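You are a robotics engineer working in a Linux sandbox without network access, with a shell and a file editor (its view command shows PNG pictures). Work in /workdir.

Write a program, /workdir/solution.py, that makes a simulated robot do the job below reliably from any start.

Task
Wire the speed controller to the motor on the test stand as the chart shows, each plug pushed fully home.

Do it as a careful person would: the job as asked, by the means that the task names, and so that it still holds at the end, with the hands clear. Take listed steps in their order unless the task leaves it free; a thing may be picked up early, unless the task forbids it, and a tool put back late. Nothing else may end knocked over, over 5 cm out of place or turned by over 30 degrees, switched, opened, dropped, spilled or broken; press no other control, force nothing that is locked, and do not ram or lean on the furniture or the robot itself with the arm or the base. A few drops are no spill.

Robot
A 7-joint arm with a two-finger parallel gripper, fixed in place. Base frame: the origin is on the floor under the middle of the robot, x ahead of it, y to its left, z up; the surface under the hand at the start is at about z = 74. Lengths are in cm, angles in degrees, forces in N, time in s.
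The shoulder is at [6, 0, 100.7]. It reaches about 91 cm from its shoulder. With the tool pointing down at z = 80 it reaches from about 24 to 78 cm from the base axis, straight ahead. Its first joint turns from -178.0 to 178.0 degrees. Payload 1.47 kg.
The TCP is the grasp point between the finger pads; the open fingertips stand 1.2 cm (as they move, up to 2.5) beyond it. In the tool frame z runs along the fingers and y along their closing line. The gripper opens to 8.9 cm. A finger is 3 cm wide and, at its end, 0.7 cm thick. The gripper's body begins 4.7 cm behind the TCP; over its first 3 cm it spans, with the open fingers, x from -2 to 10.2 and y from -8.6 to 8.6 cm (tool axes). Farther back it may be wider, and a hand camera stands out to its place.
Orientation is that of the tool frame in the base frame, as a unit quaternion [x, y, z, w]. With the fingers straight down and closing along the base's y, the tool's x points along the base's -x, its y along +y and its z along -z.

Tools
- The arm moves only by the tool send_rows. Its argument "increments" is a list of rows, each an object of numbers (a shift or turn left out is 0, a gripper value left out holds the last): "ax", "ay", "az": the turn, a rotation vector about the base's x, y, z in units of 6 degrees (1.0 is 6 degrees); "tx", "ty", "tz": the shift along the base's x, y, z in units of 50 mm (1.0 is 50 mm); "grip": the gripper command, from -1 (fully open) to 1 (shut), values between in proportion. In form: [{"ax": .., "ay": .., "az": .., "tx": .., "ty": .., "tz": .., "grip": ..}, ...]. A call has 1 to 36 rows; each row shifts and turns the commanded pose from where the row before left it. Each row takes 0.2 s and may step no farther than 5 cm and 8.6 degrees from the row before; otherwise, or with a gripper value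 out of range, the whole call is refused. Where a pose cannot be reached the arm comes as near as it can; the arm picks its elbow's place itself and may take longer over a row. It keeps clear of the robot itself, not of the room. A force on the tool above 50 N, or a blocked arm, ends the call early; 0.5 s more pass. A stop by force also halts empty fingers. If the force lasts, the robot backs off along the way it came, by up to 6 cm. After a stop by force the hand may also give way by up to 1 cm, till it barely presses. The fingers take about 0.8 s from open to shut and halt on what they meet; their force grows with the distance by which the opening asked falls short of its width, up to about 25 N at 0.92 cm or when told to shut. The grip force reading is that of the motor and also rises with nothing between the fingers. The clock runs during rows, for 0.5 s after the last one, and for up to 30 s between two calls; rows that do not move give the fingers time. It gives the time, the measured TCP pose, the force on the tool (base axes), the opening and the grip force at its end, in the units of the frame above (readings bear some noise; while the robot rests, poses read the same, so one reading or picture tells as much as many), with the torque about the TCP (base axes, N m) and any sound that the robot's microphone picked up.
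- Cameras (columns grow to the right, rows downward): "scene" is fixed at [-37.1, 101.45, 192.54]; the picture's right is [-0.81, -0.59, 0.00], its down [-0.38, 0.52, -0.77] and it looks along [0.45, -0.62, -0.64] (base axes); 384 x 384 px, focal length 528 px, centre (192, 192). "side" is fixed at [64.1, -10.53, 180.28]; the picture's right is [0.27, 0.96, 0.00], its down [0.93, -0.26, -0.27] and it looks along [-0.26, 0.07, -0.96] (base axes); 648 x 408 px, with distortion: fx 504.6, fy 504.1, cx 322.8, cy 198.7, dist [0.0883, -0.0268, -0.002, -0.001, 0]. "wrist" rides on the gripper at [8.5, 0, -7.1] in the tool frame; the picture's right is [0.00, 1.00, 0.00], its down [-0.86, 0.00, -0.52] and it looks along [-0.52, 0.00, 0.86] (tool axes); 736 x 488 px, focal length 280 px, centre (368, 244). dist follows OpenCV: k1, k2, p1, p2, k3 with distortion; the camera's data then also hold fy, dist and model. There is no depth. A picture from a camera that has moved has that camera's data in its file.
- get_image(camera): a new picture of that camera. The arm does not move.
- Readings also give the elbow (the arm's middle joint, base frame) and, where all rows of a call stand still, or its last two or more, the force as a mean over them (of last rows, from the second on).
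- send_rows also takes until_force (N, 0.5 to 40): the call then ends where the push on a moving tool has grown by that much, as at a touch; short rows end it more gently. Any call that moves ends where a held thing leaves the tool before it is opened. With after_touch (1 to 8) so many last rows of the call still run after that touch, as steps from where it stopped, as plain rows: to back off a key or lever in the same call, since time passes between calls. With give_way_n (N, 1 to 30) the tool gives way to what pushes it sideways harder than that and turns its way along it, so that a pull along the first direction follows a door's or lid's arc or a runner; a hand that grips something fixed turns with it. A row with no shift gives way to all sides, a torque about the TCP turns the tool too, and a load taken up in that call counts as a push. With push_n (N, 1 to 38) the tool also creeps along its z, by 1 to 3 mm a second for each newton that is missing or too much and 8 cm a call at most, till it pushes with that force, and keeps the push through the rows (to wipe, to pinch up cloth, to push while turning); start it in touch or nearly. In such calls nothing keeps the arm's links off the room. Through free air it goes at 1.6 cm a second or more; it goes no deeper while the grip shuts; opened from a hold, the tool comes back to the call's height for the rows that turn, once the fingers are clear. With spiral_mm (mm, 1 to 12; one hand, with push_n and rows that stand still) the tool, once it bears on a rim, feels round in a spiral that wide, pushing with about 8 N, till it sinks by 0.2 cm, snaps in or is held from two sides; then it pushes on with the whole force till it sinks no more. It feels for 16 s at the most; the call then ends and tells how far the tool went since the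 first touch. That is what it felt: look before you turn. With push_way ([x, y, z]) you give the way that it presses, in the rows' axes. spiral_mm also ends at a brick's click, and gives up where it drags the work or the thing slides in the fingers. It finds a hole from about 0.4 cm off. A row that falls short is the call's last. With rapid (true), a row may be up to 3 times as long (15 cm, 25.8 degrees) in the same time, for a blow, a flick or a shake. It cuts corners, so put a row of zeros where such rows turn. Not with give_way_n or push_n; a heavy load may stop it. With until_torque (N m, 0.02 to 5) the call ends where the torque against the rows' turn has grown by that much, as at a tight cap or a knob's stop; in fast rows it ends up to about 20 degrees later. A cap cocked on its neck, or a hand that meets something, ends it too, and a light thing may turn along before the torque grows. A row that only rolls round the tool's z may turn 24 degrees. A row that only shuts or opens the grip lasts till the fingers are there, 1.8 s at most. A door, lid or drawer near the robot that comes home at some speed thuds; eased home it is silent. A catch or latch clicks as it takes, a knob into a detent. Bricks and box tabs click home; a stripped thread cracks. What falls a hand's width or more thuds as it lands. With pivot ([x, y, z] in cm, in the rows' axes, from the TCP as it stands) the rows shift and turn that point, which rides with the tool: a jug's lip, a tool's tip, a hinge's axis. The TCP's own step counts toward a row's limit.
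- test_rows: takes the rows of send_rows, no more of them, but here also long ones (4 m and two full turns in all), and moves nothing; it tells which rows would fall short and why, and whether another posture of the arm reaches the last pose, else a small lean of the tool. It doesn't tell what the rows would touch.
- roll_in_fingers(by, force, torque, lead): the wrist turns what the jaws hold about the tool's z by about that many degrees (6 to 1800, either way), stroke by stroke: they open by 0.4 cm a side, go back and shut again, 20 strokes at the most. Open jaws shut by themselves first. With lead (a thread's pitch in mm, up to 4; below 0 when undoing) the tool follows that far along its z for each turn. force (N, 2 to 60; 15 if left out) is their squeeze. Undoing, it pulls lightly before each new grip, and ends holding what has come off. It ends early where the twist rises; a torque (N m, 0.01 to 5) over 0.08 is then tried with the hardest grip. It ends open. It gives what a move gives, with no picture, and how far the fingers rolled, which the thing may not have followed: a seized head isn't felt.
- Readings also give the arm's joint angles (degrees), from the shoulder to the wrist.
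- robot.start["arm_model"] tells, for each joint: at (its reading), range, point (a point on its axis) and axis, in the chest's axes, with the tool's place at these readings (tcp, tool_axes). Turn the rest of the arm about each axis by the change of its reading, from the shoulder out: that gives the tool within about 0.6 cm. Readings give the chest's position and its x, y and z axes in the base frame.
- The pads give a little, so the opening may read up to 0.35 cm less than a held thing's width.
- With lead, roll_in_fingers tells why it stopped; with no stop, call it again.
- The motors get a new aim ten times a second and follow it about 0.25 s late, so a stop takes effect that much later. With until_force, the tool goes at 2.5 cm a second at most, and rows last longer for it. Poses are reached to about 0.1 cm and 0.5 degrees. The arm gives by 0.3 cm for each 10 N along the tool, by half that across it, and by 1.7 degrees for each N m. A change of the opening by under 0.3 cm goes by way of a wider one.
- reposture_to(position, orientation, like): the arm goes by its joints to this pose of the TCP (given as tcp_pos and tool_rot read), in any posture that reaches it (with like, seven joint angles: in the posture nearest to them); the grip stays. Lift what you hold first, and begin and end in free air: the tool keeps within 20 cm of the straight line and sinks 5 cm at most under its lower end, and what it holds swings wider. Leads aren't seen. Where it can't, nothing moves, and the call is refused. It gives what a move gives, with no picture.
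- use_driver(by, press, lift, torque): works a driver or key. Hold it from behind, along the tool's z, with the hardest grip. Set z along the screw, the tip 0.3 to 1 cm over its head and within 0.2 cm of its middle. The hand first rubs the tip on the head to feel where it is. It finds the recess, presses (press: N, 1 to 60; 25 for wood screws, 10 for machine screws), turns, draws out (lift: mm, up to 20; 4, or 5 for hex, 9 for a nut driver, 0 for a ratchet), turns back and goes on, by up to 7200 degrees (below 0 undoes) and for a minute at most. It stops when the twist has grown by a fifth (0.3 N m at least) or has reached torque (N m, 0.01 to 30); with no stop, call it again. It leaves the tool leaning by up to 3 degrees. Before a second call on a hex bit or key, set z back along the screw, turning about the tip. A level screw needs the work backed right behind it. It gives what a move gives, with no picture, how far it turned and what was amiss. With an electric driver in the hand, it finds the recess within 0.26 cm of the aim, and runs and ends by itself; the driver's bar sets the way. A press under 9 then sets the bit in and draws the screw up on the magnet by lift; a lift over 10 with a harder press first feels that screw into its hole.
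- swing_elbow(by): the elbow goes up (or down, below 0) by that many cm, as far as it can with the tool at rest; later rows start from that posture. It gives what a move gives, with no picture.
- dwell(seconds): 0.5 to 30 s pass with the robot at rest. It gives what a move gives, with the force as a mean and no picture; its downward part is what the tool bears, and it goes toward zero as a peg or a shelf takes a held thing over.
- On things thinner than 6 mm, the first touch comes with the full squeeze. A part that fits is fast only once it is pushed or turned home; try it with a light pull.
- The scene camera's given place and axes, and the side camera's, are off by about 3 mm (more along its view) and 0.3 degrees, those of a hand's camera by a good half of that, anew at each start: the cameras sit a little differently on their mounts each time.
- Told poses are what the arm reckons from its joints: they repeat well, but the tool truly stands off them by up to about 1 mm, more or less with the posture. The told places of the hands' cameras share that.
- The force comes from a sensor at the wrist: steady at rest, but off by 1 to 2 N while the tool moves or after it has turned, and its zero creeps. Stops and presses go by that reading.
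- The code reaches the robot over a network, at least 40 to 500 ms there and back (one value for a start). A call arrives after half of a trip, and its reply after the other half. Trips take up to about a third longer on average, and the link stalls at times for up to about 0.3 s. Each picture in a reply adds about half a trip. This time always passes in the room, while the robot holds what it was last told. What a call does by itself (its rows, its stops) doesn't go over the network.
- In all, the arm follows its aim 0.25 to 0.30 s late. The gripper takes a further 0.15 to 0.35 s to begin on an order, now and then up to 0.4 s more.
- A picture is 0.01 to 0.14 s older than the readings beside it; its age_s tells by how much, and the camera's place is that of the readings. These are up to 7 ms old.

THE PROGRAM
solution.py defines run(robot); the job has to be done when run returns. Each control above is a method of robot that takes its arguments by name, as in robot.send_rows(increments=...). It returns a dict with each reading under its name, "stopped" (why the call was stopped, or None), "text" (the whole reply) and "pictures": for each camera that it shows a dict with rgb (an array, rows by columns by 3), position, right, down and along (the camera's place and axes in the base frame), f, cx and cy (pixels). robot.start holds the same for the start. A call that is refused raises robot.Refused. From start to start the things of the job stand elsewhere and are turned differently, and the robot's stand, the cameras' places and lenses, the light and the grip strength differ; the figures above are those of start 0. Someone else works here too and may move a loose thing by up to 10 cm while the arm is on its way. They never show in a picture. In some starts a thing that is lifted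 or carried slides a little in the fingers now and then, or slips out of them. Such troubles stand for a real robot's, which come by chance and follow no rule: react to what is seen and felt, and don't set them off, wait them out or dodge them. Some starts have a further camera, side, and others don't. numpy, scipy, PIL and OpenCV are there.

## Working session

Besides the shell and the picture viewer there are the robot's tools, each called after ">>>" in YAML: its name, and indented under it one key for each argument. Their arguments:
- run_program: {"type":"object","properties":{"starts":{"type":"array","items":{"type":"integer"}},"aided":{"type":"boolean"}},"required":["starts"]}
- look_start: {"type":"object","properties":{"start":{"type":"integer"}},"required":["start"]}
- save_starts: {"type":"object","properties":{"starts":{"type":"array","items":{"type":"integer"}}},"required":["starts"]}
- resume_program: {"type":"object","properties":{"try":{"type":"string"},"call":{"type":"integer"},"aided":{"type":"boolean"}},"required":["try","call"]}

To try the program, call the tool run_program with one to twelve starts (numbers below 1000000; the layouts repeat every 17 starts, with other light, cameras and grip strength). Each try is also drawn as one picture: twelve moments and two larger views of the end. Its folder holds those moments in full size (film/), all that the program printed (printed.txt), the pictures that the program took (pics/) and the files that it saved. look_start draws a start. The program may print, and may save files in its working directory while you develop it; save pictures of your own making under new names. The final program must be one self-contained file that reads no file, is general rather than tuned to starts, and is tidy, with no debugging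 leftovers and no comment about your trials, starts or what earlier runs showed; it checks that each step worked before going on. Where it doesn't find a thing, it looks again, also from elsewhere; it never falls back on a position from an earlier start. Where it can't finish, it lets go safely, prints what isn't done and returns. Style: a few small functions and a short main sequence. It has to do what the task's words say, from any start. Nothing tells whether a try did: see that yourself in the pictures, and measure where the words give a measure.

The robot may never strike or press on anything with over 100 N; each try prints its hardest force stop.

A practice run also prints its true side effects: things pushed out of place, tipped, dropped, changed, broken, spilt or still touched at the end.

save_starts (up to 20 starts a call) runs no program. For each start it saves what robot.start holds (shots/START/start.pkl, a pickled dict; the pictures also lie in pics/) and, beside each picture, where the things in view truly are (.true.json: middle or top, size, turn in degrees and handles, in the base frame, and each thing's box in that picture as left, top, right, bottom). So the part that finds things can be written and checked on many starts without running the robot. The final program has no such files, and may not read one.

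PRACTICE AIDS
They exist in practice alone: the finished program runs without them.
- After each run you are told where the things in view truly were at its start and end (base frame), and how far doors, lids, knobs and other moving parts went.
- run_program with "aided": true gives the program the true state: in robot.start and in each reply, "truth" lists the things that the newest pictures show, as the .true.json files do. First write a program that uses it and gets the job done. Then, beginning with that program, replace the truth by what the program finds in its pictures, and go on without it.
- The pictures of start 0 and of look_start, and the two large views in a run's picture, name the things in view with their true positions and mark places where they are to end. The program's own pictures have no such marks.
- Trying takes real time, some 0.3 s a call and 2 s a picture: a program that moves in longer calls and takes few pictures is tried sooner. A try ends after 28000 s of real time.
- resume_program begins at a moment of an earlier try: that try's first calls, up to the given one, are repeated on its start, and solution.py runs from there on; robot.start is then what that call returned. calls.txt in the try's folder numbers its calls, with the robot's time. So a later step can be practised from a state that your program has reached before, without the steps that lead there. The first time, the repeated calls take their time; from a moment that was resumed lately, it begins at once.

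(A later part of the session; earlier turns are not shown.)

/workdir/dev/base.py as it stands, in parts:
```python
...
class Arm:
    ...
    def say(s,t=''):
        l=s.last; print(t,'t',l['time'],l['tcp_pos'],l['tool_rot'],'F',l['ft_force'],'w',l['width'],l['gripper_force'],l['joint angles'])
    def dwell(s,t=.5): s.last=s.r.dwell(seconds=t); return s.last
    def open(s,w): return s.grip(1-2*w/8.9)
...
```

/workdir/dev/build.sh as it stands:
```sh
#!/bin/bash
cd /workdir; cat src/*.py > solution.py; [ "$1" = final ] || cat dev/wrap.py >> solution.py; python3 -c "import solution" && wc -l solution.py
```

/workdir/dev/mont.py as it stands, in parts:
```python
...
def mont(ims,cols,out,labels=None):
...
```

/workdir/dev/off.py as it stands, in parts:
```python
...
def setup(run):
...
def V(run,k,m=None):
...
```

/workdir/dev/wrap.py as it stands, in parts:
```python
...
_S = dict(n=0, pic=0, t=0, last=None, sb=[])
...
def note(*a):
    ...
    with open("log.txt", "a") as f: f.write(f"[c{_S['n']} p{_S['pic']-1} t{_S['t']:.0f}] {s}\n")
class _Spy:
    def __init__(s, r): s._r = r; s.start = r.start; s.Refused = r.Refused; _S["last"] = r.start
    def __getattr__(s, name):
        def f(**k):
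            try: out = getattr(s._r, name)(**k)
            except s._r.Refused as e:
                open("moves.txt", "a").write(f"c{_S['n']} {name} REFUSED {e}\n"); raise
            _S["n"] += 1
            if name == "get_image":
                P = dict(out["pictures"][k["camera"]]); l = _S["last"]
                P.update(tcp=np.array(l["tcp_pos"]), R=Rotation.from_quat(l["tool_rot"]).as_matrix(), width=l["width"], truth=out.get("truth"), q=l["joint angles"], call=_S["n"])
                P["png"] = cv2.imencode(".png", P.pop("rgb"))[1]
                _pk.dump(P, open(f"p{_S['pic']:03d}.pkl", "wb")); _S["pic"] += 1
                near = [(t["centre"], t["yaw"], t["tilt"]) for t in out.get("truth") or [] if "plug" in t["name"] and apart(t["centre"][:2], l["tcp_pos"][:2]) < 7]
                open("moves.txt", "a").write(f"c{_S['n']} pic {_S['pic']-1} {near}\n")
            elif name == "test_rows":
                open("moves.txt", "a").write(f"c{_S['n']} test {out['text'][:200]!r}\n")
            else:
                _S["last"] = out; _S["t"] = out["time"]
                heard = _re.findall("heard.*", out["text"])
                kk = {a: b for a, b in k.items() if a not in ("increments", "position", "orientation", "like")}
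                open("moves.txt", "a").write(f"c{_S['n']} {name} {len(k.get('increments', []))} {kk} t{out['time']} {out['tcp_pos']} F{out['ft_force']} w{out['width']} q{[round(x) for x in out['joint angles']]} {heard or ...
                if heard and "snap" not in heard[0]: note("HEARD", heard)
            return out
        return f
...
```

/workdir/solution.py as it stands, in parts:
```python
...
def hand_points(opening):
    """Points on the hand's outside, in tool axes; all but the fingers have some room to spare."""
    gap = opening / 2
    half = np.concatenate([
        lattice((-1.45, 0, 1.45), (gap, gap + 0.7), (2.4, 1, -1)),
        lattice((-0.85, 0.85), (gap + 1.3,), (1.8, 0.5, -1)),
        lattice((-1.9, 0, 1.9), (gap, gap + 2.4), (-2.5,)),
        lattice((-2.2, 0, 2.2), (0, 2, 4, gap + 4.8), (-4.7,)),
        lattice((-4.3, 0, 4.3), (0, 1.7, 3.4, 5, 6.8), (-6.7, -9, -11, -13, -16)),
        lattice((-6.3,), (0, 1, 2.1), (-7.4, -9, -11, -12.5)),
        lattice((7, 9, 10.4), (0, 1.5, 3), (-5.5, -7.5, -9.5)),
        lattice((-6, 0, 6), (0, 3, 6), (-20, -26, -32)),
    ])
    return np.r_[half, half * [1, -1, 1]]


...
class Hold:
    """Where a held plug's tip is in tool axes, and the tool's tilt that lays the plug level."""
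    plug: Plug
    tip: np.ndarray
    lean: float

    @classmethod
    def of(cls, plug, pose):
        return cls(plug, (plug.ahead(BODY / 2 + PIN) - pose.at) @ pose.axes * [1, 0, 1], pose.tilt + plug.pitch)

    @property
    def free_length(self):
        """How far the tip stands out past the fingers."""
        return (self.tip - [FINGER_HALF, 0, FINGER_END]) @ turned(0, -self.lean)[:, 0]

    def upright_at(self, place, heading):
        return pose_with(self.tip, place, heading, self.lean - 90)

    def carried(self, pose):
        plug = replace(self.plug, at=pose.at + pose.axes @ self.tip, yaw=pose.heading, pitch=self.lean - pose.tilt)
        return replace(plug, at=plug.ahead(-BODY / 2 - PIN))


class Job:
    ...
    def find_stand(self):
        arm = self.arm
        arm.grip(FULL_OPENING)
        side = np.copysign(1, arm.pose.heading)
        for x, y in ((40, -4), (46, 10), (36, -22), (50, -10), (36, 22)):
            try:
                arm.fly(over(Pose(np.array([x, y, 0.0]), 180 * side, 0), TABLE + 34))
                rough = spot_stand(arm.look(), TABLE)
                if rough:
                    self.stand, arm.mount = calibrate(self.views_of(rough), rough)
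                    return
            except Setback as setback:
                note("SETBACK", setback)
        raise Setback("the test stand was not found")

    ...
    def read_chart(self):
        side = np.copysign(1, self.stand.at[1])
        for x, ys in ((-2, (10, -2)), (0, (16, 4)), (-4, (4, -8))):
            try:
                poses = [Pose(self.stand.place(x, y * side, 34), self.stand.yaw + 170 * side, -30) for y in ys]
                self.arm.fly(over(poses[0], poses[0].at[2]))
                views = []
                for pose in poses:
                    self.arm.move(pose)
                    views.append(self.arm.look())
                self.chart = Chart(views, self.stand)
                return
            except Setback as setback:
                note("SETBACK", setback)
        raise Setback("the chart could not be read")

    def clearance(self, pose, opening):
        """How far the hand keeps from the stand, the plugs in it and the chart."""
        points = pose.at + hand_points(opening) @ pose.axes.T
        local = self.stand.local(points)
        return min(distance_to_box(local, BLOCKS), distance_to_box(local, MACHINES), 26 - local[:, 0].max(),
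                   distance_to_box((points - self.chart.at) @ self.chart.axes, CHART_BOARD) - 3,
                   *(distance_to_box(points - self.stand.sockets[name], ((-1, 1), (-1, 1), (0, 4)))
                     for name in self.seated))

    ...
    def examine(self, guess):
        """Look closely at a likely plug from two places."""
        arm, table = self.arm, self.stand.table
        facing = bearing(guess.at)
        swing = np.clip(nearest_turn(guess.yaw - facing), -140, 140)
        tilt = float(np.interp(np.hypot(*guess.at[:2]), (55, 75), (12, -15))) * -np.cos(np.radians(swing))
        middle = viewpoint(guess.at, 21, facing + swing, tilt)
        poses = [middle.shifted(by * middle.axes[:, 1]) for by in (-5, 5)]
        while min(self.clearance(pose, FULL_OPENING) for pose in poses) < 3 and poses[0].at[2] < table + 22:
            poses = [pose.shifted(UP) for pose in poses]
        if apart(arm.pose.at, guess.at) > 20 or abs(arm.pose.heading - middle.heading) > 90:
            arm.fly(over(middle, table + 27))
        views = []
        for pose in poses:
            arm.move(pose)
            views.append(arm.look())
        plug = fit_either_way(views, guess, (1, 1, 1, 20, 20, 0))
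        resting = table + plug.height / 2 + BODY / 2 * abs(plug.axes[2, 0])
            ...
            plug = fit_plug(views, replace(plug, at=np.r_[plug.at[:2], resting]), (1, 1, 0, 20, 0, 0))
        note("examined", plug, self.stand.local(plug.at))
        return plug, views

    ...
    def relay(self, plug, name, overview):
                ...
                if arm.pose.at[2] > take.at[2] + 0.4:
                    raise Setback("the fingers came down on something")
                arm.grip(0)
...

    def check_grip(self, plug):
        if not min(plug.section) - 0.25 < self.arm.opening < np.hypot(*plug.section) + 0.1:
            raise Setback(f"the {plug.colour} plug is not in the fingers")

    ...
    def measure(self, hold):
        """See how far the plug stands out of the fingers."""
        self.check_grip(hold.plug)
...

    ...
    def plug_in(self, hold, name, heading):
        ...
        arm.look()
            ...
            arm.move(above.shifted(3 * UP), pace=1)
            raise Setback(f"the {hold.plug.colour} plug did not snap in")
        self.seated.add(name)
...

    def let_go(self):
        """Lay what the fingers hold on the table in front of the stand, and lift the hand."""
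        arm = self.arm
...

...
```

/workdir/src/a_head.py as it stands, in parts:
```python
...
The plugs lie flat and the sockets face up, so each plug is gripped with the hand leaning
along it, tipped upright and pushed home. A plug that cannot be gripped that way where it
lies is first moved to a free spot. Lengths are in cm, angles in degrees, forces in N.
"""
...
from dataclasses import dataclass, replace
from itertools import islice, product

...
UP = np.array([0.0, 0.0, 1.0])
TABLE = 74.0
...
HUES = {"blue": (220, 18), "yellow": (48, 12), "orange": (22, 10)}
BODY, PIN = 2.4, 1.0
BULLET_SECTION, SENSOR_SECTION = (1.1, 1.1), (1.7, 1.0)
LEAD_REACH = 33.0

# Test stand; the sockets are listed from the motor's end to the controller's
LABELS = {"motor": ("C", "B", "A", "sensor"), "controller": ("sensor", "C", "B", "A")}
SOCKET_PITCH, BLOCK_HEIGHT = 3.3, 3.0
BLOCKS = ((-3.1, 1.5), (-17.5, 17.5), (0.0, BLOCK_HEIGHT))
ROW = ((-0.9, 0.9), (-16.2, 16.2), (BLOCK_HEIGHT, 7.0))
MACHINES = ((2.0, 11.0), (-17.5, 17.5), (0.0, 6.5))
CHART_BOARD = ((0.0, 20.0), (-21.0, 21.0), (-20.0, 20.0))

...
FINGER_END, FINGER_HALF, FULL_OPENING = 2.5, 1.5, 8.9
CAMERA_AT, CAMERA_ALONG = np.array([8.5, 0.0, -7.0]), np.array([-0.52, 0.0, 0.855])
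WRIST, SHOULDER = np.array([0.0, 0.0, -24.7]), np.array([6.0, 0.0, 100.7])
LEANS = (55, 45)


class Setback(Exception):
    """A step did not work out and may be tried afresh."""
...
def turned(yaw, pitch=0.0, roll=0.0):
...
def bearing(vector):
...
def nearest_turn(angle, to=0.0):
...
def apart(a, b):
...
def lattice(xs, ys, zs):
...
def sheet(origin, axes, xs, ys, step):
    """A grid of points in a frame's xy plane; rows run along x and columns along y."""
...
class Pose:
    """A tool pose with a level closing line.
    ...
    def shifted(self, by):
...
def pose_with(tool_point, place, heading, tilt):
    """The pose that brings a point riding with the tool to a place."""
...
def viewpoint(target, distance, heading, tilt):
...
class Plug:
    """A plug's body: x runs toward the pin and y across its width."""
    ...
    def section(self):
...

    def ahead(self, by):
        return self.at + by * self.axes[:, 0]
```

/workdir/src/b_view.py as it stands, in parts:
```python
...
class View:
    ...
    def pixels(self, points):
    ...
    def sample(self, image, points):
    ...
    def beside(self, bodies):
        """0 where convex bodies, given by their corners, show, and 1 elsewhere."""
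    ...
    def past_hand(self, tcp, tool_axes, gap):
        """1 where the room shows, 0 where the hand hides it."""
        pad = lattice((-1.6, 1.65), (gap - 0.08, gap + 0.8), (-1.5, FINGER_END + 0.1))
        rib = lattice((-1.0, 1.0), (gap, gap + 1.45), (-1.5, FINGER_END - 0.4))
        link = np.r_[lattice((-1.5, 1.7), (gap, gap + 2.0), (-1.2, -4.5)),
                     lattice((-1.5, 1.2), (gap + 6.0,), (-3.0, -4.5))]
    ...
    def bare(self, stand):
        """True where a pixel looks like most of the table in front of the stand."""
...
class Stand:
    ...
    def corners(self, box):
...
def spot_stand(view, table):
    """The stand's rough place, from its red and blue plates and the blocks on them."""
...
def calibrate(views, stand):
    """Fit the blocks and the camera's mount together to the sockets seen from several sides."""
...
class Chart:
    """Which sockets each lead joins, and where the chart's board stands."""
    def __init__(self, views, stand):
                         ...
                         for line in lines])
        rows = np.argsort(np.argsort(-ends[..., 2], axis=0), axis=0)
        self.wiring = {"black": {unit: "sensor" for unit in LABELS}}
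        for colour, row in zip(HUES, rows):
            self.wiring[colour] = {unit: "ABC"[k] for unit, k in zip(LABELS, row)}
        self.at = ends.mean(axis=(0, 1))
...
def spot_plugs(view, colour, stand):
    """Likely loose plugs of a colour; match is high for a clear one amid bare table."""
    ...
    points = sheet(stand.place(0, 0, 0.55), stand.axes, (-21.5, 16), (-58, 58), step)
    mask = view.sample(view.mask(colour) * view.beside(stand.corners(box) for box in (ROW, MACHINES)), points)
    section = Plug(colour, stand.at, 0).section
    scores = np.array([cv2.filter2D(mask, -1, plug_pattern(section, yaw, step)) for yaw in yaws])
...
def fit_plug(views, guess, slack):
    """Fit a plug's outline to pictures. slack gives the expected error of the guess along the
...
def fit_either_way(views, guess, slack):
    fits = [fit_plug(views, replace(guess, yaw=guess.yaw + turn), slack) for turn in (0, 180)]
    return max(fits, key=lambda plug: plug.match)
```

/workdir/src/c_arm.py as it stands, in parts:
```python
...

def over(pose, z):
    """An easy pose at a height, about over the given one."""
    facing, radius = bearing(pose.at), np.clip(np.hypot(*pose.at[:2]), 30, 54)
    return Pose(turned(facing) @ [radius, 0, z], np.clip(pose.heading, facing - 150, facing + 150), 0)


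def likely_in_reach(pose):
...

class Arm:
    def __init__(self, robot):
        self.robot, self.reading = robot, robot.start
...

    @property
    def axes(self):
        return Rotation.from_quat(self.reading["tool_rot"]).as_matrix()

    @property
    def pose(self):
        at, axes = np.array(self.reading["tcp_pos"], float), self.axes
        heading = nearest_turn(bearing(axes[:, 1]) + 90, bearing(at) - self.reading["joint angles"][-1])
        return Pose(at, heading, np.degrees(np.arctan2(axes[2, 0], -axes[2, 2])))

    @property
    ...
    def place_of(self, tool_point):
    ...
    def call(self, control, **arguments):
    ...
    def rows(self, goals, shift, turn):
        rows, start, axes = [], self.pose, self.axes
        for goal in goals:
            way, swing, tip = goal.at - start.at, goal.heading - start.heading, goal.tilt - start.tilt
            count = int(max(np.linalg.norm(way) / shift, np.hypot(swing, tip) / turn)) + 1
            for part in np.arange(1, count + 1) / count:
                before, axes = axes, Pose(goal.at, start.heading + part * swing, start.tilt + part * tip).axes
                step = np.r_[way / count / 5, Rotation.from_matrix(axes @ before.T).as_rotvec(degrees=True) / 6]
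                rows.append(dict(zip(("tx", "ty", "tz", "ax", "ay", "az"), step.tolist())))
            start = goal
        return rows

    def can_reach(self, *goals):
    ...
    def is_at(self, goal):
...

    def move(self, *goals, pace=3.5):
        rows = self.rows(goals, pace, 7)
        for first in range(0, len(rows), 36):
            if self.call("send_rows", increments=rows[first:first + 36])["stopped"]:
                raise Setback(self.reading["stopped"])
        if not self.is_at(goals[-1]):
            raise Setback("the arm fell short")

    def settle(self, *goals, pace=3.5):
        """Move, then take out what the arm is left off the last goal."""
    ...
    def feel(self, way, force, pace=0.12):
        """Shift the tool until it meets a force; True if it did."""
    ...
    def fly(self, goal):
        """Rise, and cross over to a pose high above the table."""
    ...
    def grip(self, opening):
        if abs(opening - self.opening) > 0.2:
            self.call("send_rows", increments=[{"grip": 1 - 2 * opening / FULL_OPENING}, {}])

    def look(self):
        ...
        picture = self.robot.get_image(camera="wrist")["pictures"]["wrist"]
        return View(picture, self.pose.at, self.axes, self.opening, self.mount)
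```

```bash
cd /workdir && cp -r src dev/src_v1 && python3 - <<'E'
import re
def sub(f,a,b):
    s=open(f).read(); assert s.count(a)==1,(f,a,s.count(a)); open(f,'w').write(s.replace(a,b))
A,B,C='src/a_head.py','src/b_view.py','src/c_arm.py'
sub(A,'''along it, tipped upright and pushed home. A plug that cannot be gripped that way where it
lies is first moved to a free spot. Lengths''','''along it, tipped upright and pushed home. A plug that cannot be gripped that way where it
lies is taken to a free spot and gripped anew there. Lengths''')
sub(A,'from itertools import islice, product','from itertools import product')
sub(A,'LEAD_REACH = 33.0\n','SLACK_SPAN = 18.5\n')
sub(A,'''WRIST, SHOULDER = np.array([0.0, 0.0, -24.7]), np.array([6.0, 0.0, 100.7])
LEANS = (55, 45)
''','''LEAN, GRIP_BEHIND, HOVER = 55, 0.8, 0.45
''')
sub(A,'''    def ahead(self, by):
        return self.at + by * self.axes[:, 0]
''','''    @property
    def tip(self):
        return self.ahead(BODY / 2 + PIN)

    def ahead(self, by):
        return self.at + by * self.axes[:, 0]

    def flat_on(self, z):
        return replace(self, at=np.r_[self.at[:2], z + self.height / 2], pitch=0.0)
''')
sub(B,'''        pad = lattice((-1.6, 1.65), (gap - 0.08, gap + 0.8), (-1.5, FINGER_END + 0.1))
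        rib = lattice((-1.0, 1.0), (gap, gap + 1.45), (-1.5, FINGER_END - 0.4))
''','''        end = FINGER_END - (2 * gap / FULL_OPENING) ** 2
        pad = lattice((-1.6, 1.65), (gap - 0.08, gap + 0.8), (-1.5, end + 0.1))
        rib = lattice((-1.0, 1.0), (gap, gap + 1.45), (-1.5, end - 0.4))
''')
sub(B,'''        rows = np.argsort(np.argsort(-ends[..., 2], axis=0), axis=0)
        self.wiring = {"black": {unit: "sensor" for unit in LABELS}}
        for colour, row in zip(HUES, rows):
''','''        downward = np.argsort(-ends[..., 2], axis=0)
        steps = np.diff(np.take_along_axis(ends, downward[..., None], axis=0), axis=0).reshape(-1, 3)
        if np.ptp(steps, axis=0).max() > 1.5 or steps[:, 2].max() > -1.5:
            raise Setback("the chart's lines do not end in even rows")
        self.wiring = {"black": {unit: "sensor" for unit in LABELS}}
        for colour, row in zip(HUES, np.argsort(downward, axis=0)):
''')
s=open(C).read()
s=re.sub(r'def likely_in_reach.*?\n\n\nclass','class',s,flags=re.S); open(C,'w').write(s)
sub(C,'''def over(pose, z):
    """An easy pose at a height, about over the given one."""
    facing, radius = bearing(pose.at), np.clip(np.hypot(*pose.at[:2]), 30, 54)
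    return Pose(turned(facing) @ [radius, 0, z], np.clip(pose.heading, facing - 150, facing + 150), 0)
''','''def easy_pose(at, heading, tilt=0):
    """A pose near the given one that neither folds, stretches nor winds up the arm."""
    facing, radius = bearing(at), np.clip(np.hypot(*at[:2]), 31 - tilt / 4, 56 - tilt / 4)
    return Pose(turned(facing) @ [radius, 0, at[2]], np.clip(heading, facing - 155, facing + 155), tilt)


def over(pose, z, tilt=0):
    return easy_pose(np.r_[pose.at[:2], z], pose.heading, tilt)
''')
sub(C,'''    def move(self, *goals, pace=3.5):
        rows = self.rows(goals, pace, 7)
        for first in range(0, len(rows), 36):
            if self.call("send_rows", increments=rows[first:first + 36])["stopped"]:
                raise Setback(self.reading["stopped"])
        if not self.is_at(goals[-1]):
            raise Setback("the arm fell short")
''','''    def move(self, *goals, pace=3.5, **limits):
        poses = steps(self.pose, goals, pace, 7)
        for first in range(0, len(poses), 32):
            part = poses[first:first + 32]
            if self.call("send_rows", increments=self.rows(part, 4.8, 7.5), **limits)["stopped"]:
                raise Setback(self.reading["stopped"])
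            if not self.is_at(part[-1]):
                raise Setback("the arm fell short")
''')
sub(C,'''        rows, start, axes = [], self.pose, self.axes
        for goal in goals:
            way, swing, tip = goal.at - start.at, goal.heading - start.heading, goal.tilt - start.tilt
            count = int(max(np.linalg.norm(way) / shift, np.hypot(swing, tip) / turn)) + 1
            for part in np.arange(1, count + 1) / count:
                before, axes = axes, Pose(goal.at, start.heading + part * swing, start.tilt + part * tip).axes
                step = np.r_[way / count / 5, Rotation.from_matrix(axes @ before.T).as_rotvec(degrees=True) / 6]
                rows.append(dict(zip(("tx", "ty", "tz", "ax", "ay", "az"), step.tolist())))
            start = goal
        return rows
''','''        rows, at, axes = [], self.pose.at, self.axes
        for pose in steps(self.pose, goals, shift, turn):
            step = np.r_[(pose.at - at) / 5, Rotation.from_matrix(pose.axes @ axes.T).as_rotvec(degrees=True) / 6]
            rows.append(dict(zip(("tx", "ty", "tz", "ax", "ay", "az"), step.tolist())))
            at, axes = pose.at, pose.axes
        return rows
''')
sub(C,'''class Arm:
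''','''def steps(start, goals, shift, turn):
    """Poses on the way through the goals, each within a shift and a turn of the one before."""
    poses = []
    for goal in goals:
        way, swing, tip = goal.at - start.at, goal.heading - start.heading, goal.tilt - start.tilt
        count = int(max(np.linalg.norm(way) / shift, np.hypot(swing, tip) / turn)) + 1
        poses += [Pose(start.at + part * way, start.heading + part * swing, start.tilt + part * tip)
                  for part in np.arange(1, count + 1) / count]
        start = goal
    return poses


class Arm:
''')
sub(C,'''        if abs(opening - self.opening) > 0.2:
            self.call''','''        if opening < FULL_OPENING or self.opening < FULL_OPENING - 0.2:
            self.call''')
E
cat > src/d_plan.py <<'E'
# ---------------------------------------------------------------- grips

def hand_points(opening):
    """Points on the hand's outside, in tool axes; all but the fingers have some room to spare."""
    gap = opening / 2
    half = np.concatenate([
        lattice((-1.45, 0, 1.45), (gap, gap + 0.7), (2.4, 1, -1)),
        lattice((-0.85, 0.85), (gap + 1.3,), (1.8, 0.5, -1)),
        lattice((-1.9, 0, 1.9), (gap, gap + 2.4), (-2.5,)),
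        lattice((-2.2, 0, 2.2), (0, 2, 4, gap + 4.8), (-4.7,)),
        lattice((-4.3, 0, 4.3), (0, 1.7, 3.4, 5, 6.8), (-6.7, -9, -11, -13, -16)),
        lattice((-6.3,), (0, 1, 2.1), (-7.4, -9, -11, -12.5)),
        lattice((7, 9, 10.4), (0, 1.5, 3), (-5.5, -7.5, -9.5)),
        lattice((-6, 0, 6), (0, 3, 6), (-20, -26, -32)),
    ])
    return np.r_[half, half * [1, -1, 1]]


def distance_to_box(points, box):
    low, high = np.transpose(box)
    return np.maximum(low - points, points - high).max(axis=1).min()


def grip_on(plug, heading, lean):
    """The grip with the hand leaning back over the lead and the fingertips level with the
    plug's underside. At the full lean it leaves the body's front edge free."""
    along, _, up = turned(plug.yaw, plug.pitch).T
    corner = np.array([-np.sign(lean) * FINGER_HALF, 0, FINGER_END])
    place = plug.at - np.sign(lean) * GRIP_BEHIND * along - plug.height / 2 * up
    return pose_with(corner, place, heading, lean - plug.pitch)


def headings_along(plug):
    """Headings that about face along a plug, by either way round, the easier ones first."""
    facing = bearing(plug.at)
    swing = nearest_turn(plug.yaw - facing)
    return [facing + swing - np.sign(swing) * less for less in (0, 8, 360, 352) if abs(abs(swing) - less) < 200]


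@dataclass
class Hold:
    """Where a held plug's tip is in tool axes, and the tool's tilt that lays the plug level."""
    plug: Plug
    tip: np.ndarray
    lean: float

    @classmethod
    def of(cls, plug, pose):
        return cls(plug, (plug.tip - pose.at) @ pose.axes * [1, 0, 1], pose.tilt + plug.pitch)

    @property
    def free_length(self):
        """How far the tip stands out past the fingers."""
        return (self.tip - [FINGER_HALF, 0, FINGER_END]) @ turned(0, -self.lean)[:, 0]

    @property
    def can_go_home(self):
        return self.lean > LEAN - 5 and PIN + 0.03 < self.free_length < PIN + 0.8

    def upright_at(self, place, heading):
        return pose_with(self.tip, place, heading, self.lean - 90)

    def carried(self, pose):
        plug = replace(self.plug, at=pose.at + pose.axes @ self.tip, yaw=pose.heading, pitch=self.lean - pose.tilt)
        return replace(plug, at=2 * plug.at - plug.tip)


# ---------------------------------------------------------------- getting to know the bench

def find_stand(arm):
    arm.grip(FULL_OPENING)
    heading = np.copysign(180, arm.pose.heading)
    for x, y in ((40, -4), (46, 10), (36, -22), (50, -10), (36, 22)):
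        with suppress(Setback):
            arm.fly(easy_pose([x, y, TABLE + 34], heading))
            rough = spot_stand(arm.look(), TABLE)
            if rough:
                stand, arm.mount = calibrate(views_round(arm, rough), rough)
                return stand
    raise Setback("the test stand was not found")


def views_round(arm, stand):
    side = np.copysign(1, stand.at[1])
    arm.fly(Pose(stand.place(-6, 0, 32), 0, 10))
    return arm.look_from(viewpoint(stand.place(0, y * side, BLOCK_HEIGHT), 25, stand.yaw + heading * side, tilt)
                         for y, heading, tilt in ((0, 0, 18), (8, 90, 0), (2, 155, 10), (6, 165, -20)))


def read_chart(arm, stand):
    side = np.copysign(1, stand.at[1])
    for x, ys in ((-2, (10, 0)), (0, (16, 6)), (-4, (2, -8)), (2, (4, 14))):
        poses = [Pose(stand.place(x, y * side, z), stand.yaw + 170 * side, -33) for y, z in zip(ys, (31, 40))]
        with suppress(Setback):
            arm.fly(over(poses[0], poses[0].at[2]))
            return Chart(arm.look_from(poses), stand)
    raise Setback("the chart could not be read")


class Bench:
    """What is known of the bench, and the ways to look for plugs on it."""

    def __init__(self, arm):
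        self.arm = arm
        self.stand = find_stand(arm)
        self.chart = read_chart(arm, self.stand)
        note(self.stand.blocks, self.stand.top, arm.mount, self.chart.wiring, self.chart.at, self.chart.axes[:, 0])
        self.seated = {}
        self.last_seen = self.locate_leads()
        note("leads", self.last_seen)

    def sockets_of(self, colour):
        return list(self.chart.wiring[colour].items())

    def empty_sockets(self, colour):
        return [name for name in self.sockets_of(colour) if name not in self.seated]

    def unfinished(self):
        """The sensor lead, which needs most room at the sockets, then the others from the stand outward."""
        return sorted(filter(self.empty_sockets, self.chart.wiring),
                      key=lambda colour: (colour != "black", abs(self.last_seen[colour])))

    def clearance(self, pose, opening):
        """How far the hand keeps from the stand, the plugs in it and the chart."""
        points = pose.at + hand_points(opening) @ pose.axes.T
        local = self.stand.local(points)
        return min(distance_to_box(local, BLOCKS), distance_to_box(local, MACHINES), 26 - local[:, 0].max(),
                   distance_to_box((points - self.chart.at) @ self.chart.axes, CHART_BOARD) - 3,
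                   *(distance_to_box(points - self.stand.sockets[name], SEATED_PLUG) for name in self.seated))

    def survey(self, x, y):
        self.arm.fly(pose_with(CAMERA_AT, self.stand.place(x, y, 38), self.stand.yaw, 20))
        self.arm.grip(FULL_OPENING)
        return self.arm.look()

    def locate_leads(self):
        """How far along the bench each lead lies."""
        overviews, places = [self.survey(-9, y) for y in (-20, 20)], {}
        for colour in self.chart.wiring:
            guesses = [guess for view in overviews for guess in spot_plugs(view, colour, self.stand)]
            best = max(guesses, key=lambda guess: guess.match, default=self.stand)
            places[colour] = self.stand.local(best.at)[1]
        return places

    def examine(self, guess):
        """Look closely at a likely plug from two places."""
        arm, table = self.arm, self.stand.table
        facing = bearing(guess.at)
        swing = np.clip(nearest_turn(guess.yaw - facing), -140, 140)
        tilt = np.interp(np.hypot(*guess.at[:2]), (25, 35, 55, 75), (28, 12, 12, -15)) * -np.cos(np.radians(swing))
        middle = viewpoint(guess.at, 21, facing + swing, tilt)
        poses = [middle.shifted(by * middle.axes[:, 1]) for by in (-5, 5)]
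        while min(self.clearance(pose, FULL_OPENING) for pose in poses) < 3 and poses[0].at[2] < table + 22:
            poses = [pose.shifted(UP) for pose in poses]
        if apart(arm.pose.at, guess.at) > 20 or abs(arm.pose.heading - middle.heading) > 90:
            arm.fly(over(middle, table + 27))
        views = arm.look_from(poses)
        plug = fit_either_way(views, guess, (1, 1, 1, 20, 20, 0))
        resting = table + plug.height / 2 + BODY / 2 * abs(plug.axes[2, 0])
        if plug.at[2] < resting:
            plug = fit_plug(views, replace(plug, at=np.r_[plug.at[:2], resting]), (1, 1, 0, 20, 0, 0))
        note("examined", plug, self.stand.local(plug.at))
        return plug, views

    def has_room(self, plug, views):
        """Whether the table is bare where the fingers come down beside a plug."""
        foot, flank = np.r_[plug.at[:2], self.stand.table], plug.width / 2
        points = np.concatenate([sheet(foot, turned(plug.yaw), (-2, 1), ys, 0.25)
                                 for ys in ((flank + 0.5, flank + 1.5), (-flank - 1.5, -flank - 0.5))])
        room = np.max([view.sample(view.bare(self.stand), points) for view in views], axis=0).mean()
        note("room", room)
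        return room > 0.95

    def loose_plugs(self, colour):
        """Look for a lead's loose plugs; yields each with whether it has room round it."""
        side = np.copysign(1, self.last_seen[colour])
        for x, y in ((-9, np.clip(self.last_seen[colour], -22, 22)), (-2, 30 * side), (-12, 0), (-9, -22 * side)):
            guesses = [guess for guess in spot_plugs(self.survey(x, y), colour, self.stand) if guess.match > 0.5]
            note("guesses", [(self.stand.local(g.at)[:2], round(g.yaw), g.match) for g in guesses])
            guesses.sort(key=lambda guess: (guess.match < 0.62, abs(self.stand.local(guess.at)[1])))
            found = False
            for guess in guesses:
                plug, views = self.examine(guess)
                if plug.match > 0.6:
                    found, self.last_seen[colour] = True, self.stand.local(plug.at)[1]
                    yield plug, self.has_room(plug, views)
            if found:
                return


# ---------------------------------------------------------------- handling plugs

class Hands:
    """Takes plugs up, carries them and pushes them home."""

    def __init__(self, bench):
        self.bench, self.arm, self.stand = bench, bench.arm, bench.stand

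    def can_follow(self, poses, opening):
        if self.bench.clearance(poses[-1], opening) < 0:
            return False
        return self.arm.can_reach(*poses, poses[-1].shifted(0.3 * UP - 0.7 * self.stand.axes[:, 0]))

    def in_lane(self, y, z, heading):
        """A pose over the free strip of table in front of the stand."""
        return easy_pose(self.stand.place(LANE, y, z), heading, 25)

    def carry(self, *poses):
        self.arm.move(*poses, until_force=8)

    def gripped(self, plug):
        """The plug, lying flat or on edge as the opening of the shut fingers tells."""
        if not min(plug.section) - 0.25 < self.arm.opening < np.hypot(*plug.section) + 0.1:
            raise Setback(f"the {plug.colour} plug is not in the fingers")
        return replace(plug, roll=90 * (self.arm.opening < plug.section[0] - 0.3))

    def measure(self, hold):
        """See how far the plug stands out of the fingers."""
        plug = self.gripped(hold.carried(self.arm.pose))
        view = self.arm.look()
        plug = max((fit_plug([view], replace(plug, at=plug.ahead(by)), (0.5, 0.1, 0, 0, 0, 0))
                    for by in (-0.8, 0, 0.8)), key=lambda fit: fit.match)
        note("in hand", hold.free_length, Hold.of(plug, self.arm.pose).free_length, plug.match, self.arm.opening)
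        return Hold.of(plug, self.arm.pose) if plug.match > 0.5 else hold

    def reach_for(self, plug, lean):
        """Bring the open fingers down astride a plug; False if the hand has no room or reach for that."""
        arm, opening = self.arm, plug.width + 1.5
        for heading in headings_along(plug):
            grip = grip_on(plug, heading, lean).shifted(HOVER * UP)
            above = replace(grip, tilt=min(grip.tilt, 35)).shifted(8 * UP)
            if self.bench.clearance(grip.shifted(-HOVER * UP), opening) < 0.1:
                continue
            if abs(heading - arm.pose.heading) > 120:
                arm.fly(over(grip, self.stand.table + 27))
            if self.can_follow([above, grip.shifted(4 * UP), grip], opening):
                note("reach", heading, lean)
                arm.move(above)
                arm.grip(opening)
                arm.settle(grip.shifted(4 * UP), grip.shifted(1.8 * UP), pace=2)
                if arm.feel(-1.8 * UP, 3) and arm.pose.at[2] > grip.at[2] + 0.25:
                    raise Setback("the fingers came down on something")
                return True
        return False

    def seize(self, plug):
        """From astride a plug, stroke it flat on the table and grip it just behind its front edge."""
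        arm = self.arm
        for _ in range(3):
            arm.grip(0)
            plug = self.gripped(plug).flat_on(self.stand.table)
            note("first width", arm.opening)
            arm.grip(plug.width - 0.2)
            arm.settle(grip_on(plug, arm.pose.heading, LEAN), pace=0.15)
            note("stroked", arm.pose.at - grip_on(plug, arm.pose.heading, LEAN).at, arm.reading["ft_force"], arm.opening)
            arm.grip(0)
            hold = self.measure(Hold.of(plug, arm.pose))
            if PIN + 0.1 < hold.free_length < PIN + 0.6:
                break
            plug = hold.carried(arm.pose).flat_on(self.stand.table)
            arm.grip(arm.opening + 0.5)
            arm.settle(grip_on(plug, arm.pose.heading, LEAN).shifted(HOVER * UP), pace=0.5)
        else:
            raise Setback(f"the {plug.colour} plug does not sit well in the fingers")
        return hold

    def pick_up(self, colour, even_if_crowded):
        for plug, has_room in self.bench.loose_plugs(colour):
            flat = plug.flat_on(self.stand.table)
            if has_room and abs(plug.pitch) < 25 and apart(plug.at, flat.at) < 0.7 and self.reach_for(flat, LEAN):
                return self.seize(flat)
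            if (has_room or even_if_crowded) and any(self.reach_for(plug, lean) for lean in (0, 20, -20, 40, -40)):
                if has_room:
                    self.arm.feel(-0.3 * UP, 3)
                self.arm.grip(0)
                return self.measure(Hold.of(plug, self.arm.pose))
        return None

    def regrip(self, hold, anchor):
        """Lay the plug down in front of a socket and lean the hand over its lead.
        The fingers open just a little, so that the lead cannot swing the plug round."""
        arm, plug = self.arm, hold.carried(self.arm.pose)
        yaws = self.stand.yaw + np.array([sign * yaw for sign in (1, -1) for yaw in (135, 150, 165, 180)])
        spots = [replace(plug, at=anchor + SLACK_SPAN * turned(yaw)[:, 0], yaw=yaw).flat_on(self.stand.table)
                 for yaw in sorted(yaws, key=lambda yaw: abs(yaw - np.copysign(160, plug.yaw)))]
        for spot in spots:
            down = pose_with(hold.tip, spot.tip, spot.yaw, hold.lean)
            leaning = [grip_on(spot, spot.yaw, lean).shifted(HOVER * UP) for lean in np.linspace(hold.lean, LEAN, 7)]
            way = [arm.pose.shifted(3 * UP), over(down, self.stand.table + 10, 25), down.shifted(1.5 * UP)]
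            if self.can_follow(way + leaning, plug.width + 1):
                note("regrip", self.stand.local(spot.at), spot.yaw)
                self.carry(*way)
                arm.feel(-2.5 * UP, 3)
                arm.grip(arm.opening + 0.4)
                arm.settle(*leaning, pace=0.5)
                return self.seize(spot)
        raise Setback(f"there is no place to lay the {plug.colour} plug down")

    def draw_out(self, socket):
        """Lift a lead clear and trail it past a socket, so that its other plug lies in front of that."""
        start = self.arm.pose
        y_from, y_to = self.stand.local(start.at)[1], self.stand.local(socket)[1]
        height, past = pick([(10, 12), (16, 8), (24, 1), (33, -6)])
        y_to += np.copysign(1, y_to) * past
        self.carry(start.shifted(2 * UP), over(start, self.stand.table + max(height, 20), 25))
        peek()
        self.carry(*(self.in_lane(y, height, start.heading) for y in np.linspace(y_from, y_to, 5)[1:]))
        peek()

    def way_to(self, hold, name):
        """The poses that stand the held plug over a socket."""
        socket, side = self.stand.sockets[name], np.copysign(1, self.arm.pose.heading)
        turns = (165, 150, 180, 135, 195, 120)
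        if hold.plug.colour == "black":
            turns = (180, 175) if hold.plug.on_edge else (90,)
        for sign, turn in product((side, -side), turns):
            heading = self.stand.yaw + sign * turn
            above, home = (hold.upright_at(socket + z * UP, heading) for z in (1.2, 0.3 - PIN))
            way = [self.arm.pose.shifted(2 * UP), self.in_lane(self.stand.local(socket)[1], 12, heading),
                   replace(above, tilt=-20).shifted(3 * UP - 3 * self.stand.axes[:, 0]), above]
            if self.can_follow(way + [home], hold.plug.width):
                note("heading", heading)
                return way
        raise Setback(f"the hand has no way to the {' '.join(name)} socket")

    def push_home(self, hold, name):
        """From over a socket, push the plug in; True once it has snapped home."""
        arm, above = self.arm, self.arm.pose
        arm.feel(-2.4 * UP, 3, 0.1)
        sounds = arm.reading["text"]
        note("rim", arm.place_of(hold.tip) - self.stand.sockets[name])
        sounds += arm.call("send_rows", increments=[{}] * 10, push_n=15, spiral_mm=5, push_way=[0, 0, -1])["text"]
        note("pushed", name, arm.place_of(hold.tip) - self.stand.sockets[name], "snap" in sounds)
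        if "snap" not in sounds:
            peek("wrist")
            arm.move(above, pace=0.5)
            return False
        self.bench.seated[name] = hold, arm.pose
        arm.grip(arm.opening + 0.8)
        arm.move(*self.way_off(arm.pose), pace=1.5)
        return True

    def way_off(self, home):
        free = replace(home, tilt=home.tilt + 10).shifted(-4 * home.axes[:, 2])
        return [free, replace(free, tilt=0).shifted(8 * UP - 6 * self.stand.axes[:, 0])]

    def plug_in(self, hold, name, anchor):
        for attempt in range(4):
            if attempt or not hold.can_go_home:
                hold = self.regrip(hold, anchor)
            *way, above = self.way_to(hold, name)
            self.carry(*way[:2])
            hold = self.measure(hold)
            if hold.can_go_home:
                self.arm.settle(*way[2:], above, pace=1.5)
                if self.push_home(hold, name):
                    return
        raise Setback(f"the {hold.plug.colour} plug did not snap in")

    def unplug(self, name):
        arm, (hold, home) = self.arm, self.bench.seated[name]
        free, clear = self.way_off(home)
        arm.fly(over(clear, self.stand.table + 27))
        arm.grip(hold.plug.width + 1.2)
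        arm.settle(clear, free, home.shifted(0.1 * UP), pace=1.5)
        arm.grip(0)
        self.gripped(hold.plug)
        del self.bench.seated[name]
        arm.move(home.shifted(2.5 * UP), pace=0.2)
        arm.move(clear, pace=1.5)
        return self.measure(hold)

    def let_go(self):
        """Lay what the fingers hold on the table in front of the stand, and lift the hand."""
        arm = self.arm
        _, y, z = self.stand.local(arm.pose.at)
        if arm.opening > 0.2 and arm.reading["gripper_force"] > 5 and z > 4:
            with suppress(Setback):
                self.carry(*(self.in_lane(y, height, arm.pose.heading) for height in (max(z, 10), 6)))
                arm.feel(-3.5 * UP, 2)
        arm.grip(min(arm.opening + 1, FULL_OPENING))
        with suppress(Setback):
            arm.move(arm.pose.shifted(6 * UP), pace=2)

    def connect(self, colour, even_if_crowded):
        """Plug a lead in: first at the far unit, which leaves it untwisted, then at the near one."""
        bench, sockets = self.bench, self.stand.sockets
        for _ in range(4):
            empty = bench.empty_sockets(colour)
            if not empty:
                return
            note("=====", colour, empty)
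            taken = [name for name in bench.sockets_of(colour) if name not in empty]
            hold = self.pick_up(colour, even_if_crowded or bool(taken)) if not taken or pick([1] * 9 + [0]) else None
            if hold and taken:
                self.plug_in(hold, empty[0], sockets[taken[0]])
            elif hold or taken:
                name = max(taken or empty, key=lambda name: apart(sockets[name], self.arm.pose.at))
                hold = hold or self.unplug(name)
                self.draw_out(sockets[name])
                bench.last_seen[colour] = 0
                self.plug_in(hold, name, sockets[name])
            else:
                raise Setback(f"no {colour} plug was found that can be taken")


def run(robot):
    bench = Bench(Arm(robot))
    hands = Hands(bench)
    for lap in range(2):
        for colour in bench.unfinished():
            for _ in range(2):
                try:
                    hands.connect(colour, even_if_crowded=lap > 0)
                except Setback as setback:
                    note("SETBACK", setback)
                    hands.let_go()
    bench.survey(-4, 0)
    print(len(bench.seated), "seated")
E
python3 - <<'E'
def sub(f,a,b):
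    s=open(f).read(); assert s.count(a)==1,(f,a,s.count(a)); open(f,'w').write(s.replace(a,b))
A,B,C='src/a_head.py','src/b_view.py','src/c_arm.py'
sub(A,'CHART_BOARD =','SEATED_PLUG = ((-0.9, 0.9), (-0.9, 0.9), (0.0, 3.8))\nLANE = -16.0\nCHART_BOARD =')
sub(C,'''self.opening, self.mount)
''','''self.opening, self.mount)

    def look_from(self, poses):
        views = []
        for pose in poses:
            self.move(pose)
            views.append(self.look())
        return views
''')
sub(B,'''    fits = [fit_plug(views, replace(guess, yaw=guess.yaw + turn), slack) for turn in (0, 180)]
''','''    rolls = (0, 90) if guess.colour == "black" else (0,)
    fits = [fit_plug(views, replace(guess, yaw=guess.yaw + turn, roll=roll), slack)
            for turn, roll in product((0, 180), rolls)]
''')
W='dev/wrap.py'
sub(W,'class _Spy:','''_rng = np.random.default_rng()
def pick(options):
    o = options[_rng.integers(len(options))]; note("pick", o); return o
def peek(camera="scene"): _S["spy"].get_image(camera=camera); note("peek")
_init = Setback.__init__
def _noted(s, *a): Exception.__init__(s, *a); note("raised", str(a[0])[:110])
Setback.__init__ = _noted
class _Spy:''')
sub(W,'_S["last"] = r.start','_S["last"] = r.start; _S["spy"] = s')
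E
cat > dev/ed.py <<'E'
def sub(f,a,b):
    s=open(f).read(); assert s.count(a)==1,(f,a,s.count(a)); open(f,'w').write(s.replace(a,b))
A,B,C,D,W='src/a_head.py','src/b_view.py','src/c_arm.py','src/d_plan.py','dev/wrap.py'
E
dev/build.sh; python3 - <<'E'
exec(open('dev/off.py').read())
st,m=setup('006_start0')
b=Bench.__new__(Bench); b.stand=st; b.seated={}
class C: at=st.place(24,0,13); axes=turned(0,30)
b.chart=C
for col,name,hs in (('black',('motor','sensor'),(90,-90)),('blue',('motor','A'),(180,165,150,135,195,210))):
    p=Plug(col,st.place(-15,25,.5),170); g=grip_on(p,170,55); h=Hold.of(p,g); print(h.free_length,h.tip)
    for hd in hs:
        home=h.upright_at(st.sockets[name]-.7*UP,hd); pts=st.local(home.at+hand_points(p.width)@home.axes.T)
        print(hd,b.clearance(home,p.width),distance_to_box(pts,BLOCKS),distance_to_box(pts,MACHINES))
    b.seated={('motor','sensor'):0,('motor','B'):0}
E
grep -B3 -A25 -i '"motor"\|controller"' shots/0/pics/000_side.true.json | tr -d ' \n' | cut -c1-900
```

```text
1075 solution.py
1.2792706909468679 [0.63 0.   4.67]
90 -1.0199360799260577 0.6898647171933163 -1.0199360799260577
-90 -0.14954086628336638 0.6898647171933163 -0.14954086628336638
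1.2792706909468674 [0.67 0.   4.64]
180 0.5499967832405698 0.6898647171933163 1.5464747143622868
165 0.32067157087998444 0.6898647171933163 1.2385699691348413
150 -0.09040561852307472 0.6898647171933163 0.9825517128994239
135 -0.42931864868256187 0.6898647171933163 0.7958671667282982
195 0.32067157087998444 0.6898647171933163 1.2416871722380942
210 -0.09040561852307472 0.6898647171933163 0.9850005604534511
```

```bash
cd /workdir && python3 - <<'E'
import json
for t in json.load(open('shots/0/pics/000_side.true.json')):
    if 'plug' not in t['name'] and 'lead' not in t['name']: print(t)
exec(open('dev/off.py').read())
st,m=setup('006_start0'); ims=[]
for k in (1,2,3,4):
    v=V('006_start0',k); im=(255*(v.picture['rgb']/255)**.7).astype('u1').copy()
    for box in (((3.8,10.5),(-17.5,-6),(0,6.5)),((3.8,9),(8,13),(0,4.5))):
        q=v.pixels(st.corners(box))
        for i in range(8):
            for b in (1,2,4):
                if not i&b: cv2.line(im,tuple(q[i].astype(int)),tuple(q[i|b].astype(int)),(0,255,0),1)
    ims.append(im[20:400,120:620])
mont(ims[:3],3,'v/m.png')
E
```

```text
Traceback (most recent call last):
  File "<stdin>", line 3, in <module>
TypeError: string indices must be integers, not 'str'
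```

View /workdir/v/m.png

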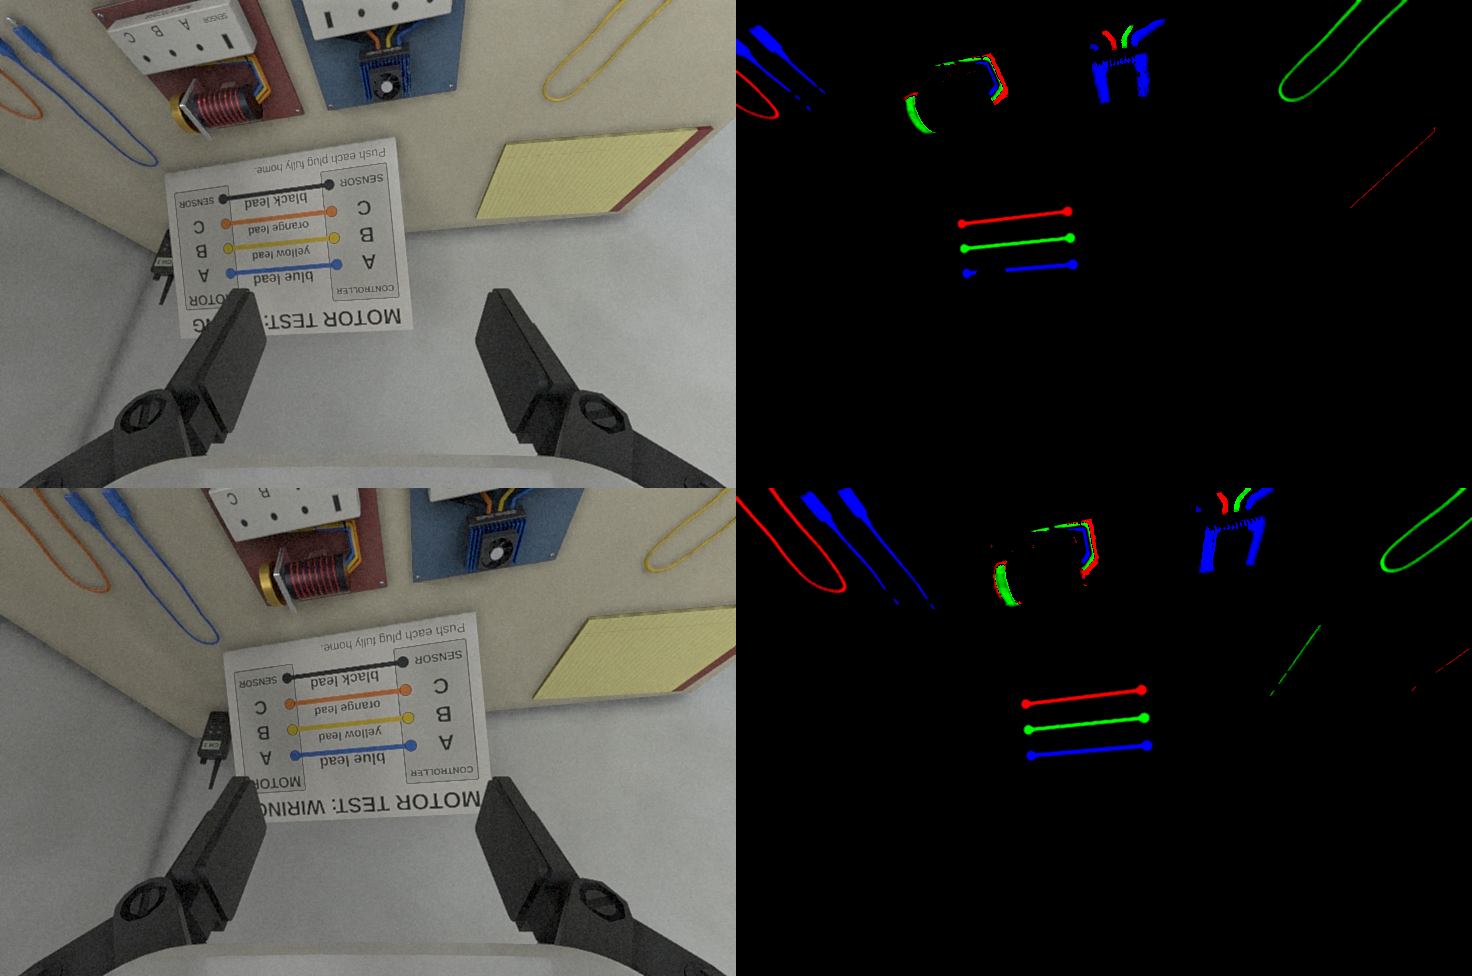

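```bash
cd /workdir && python3 - <<'E'
exec(open('dev/ed.py').read())
sub(A,'MACHINES = ((2.0, 11.0), (-17.5, 17.5), (0.0, 6.5))','MACHINES = ((3.4, 11.0), (-17.5, 17.5), (0.0, 6.5))\nFIXED_WIRES = ((1.5, 4.0), (-16.0, 16.0), (0.0, 2.5))')
sub(B,'''    mask = view.sample(view.mask(colour) * view.beside(stand.corners(box) for box in (ROW, MACHINES)), points)
''','''    off_stand = view.beside(stand.corners(box) for box in (ROW, FIXED_WIRES, MACHINES))
    mask = view.sample(view.mask(colour) * off_stand, points)
''')
E
dev/build.sh
```

```text
1077 solution.py
```

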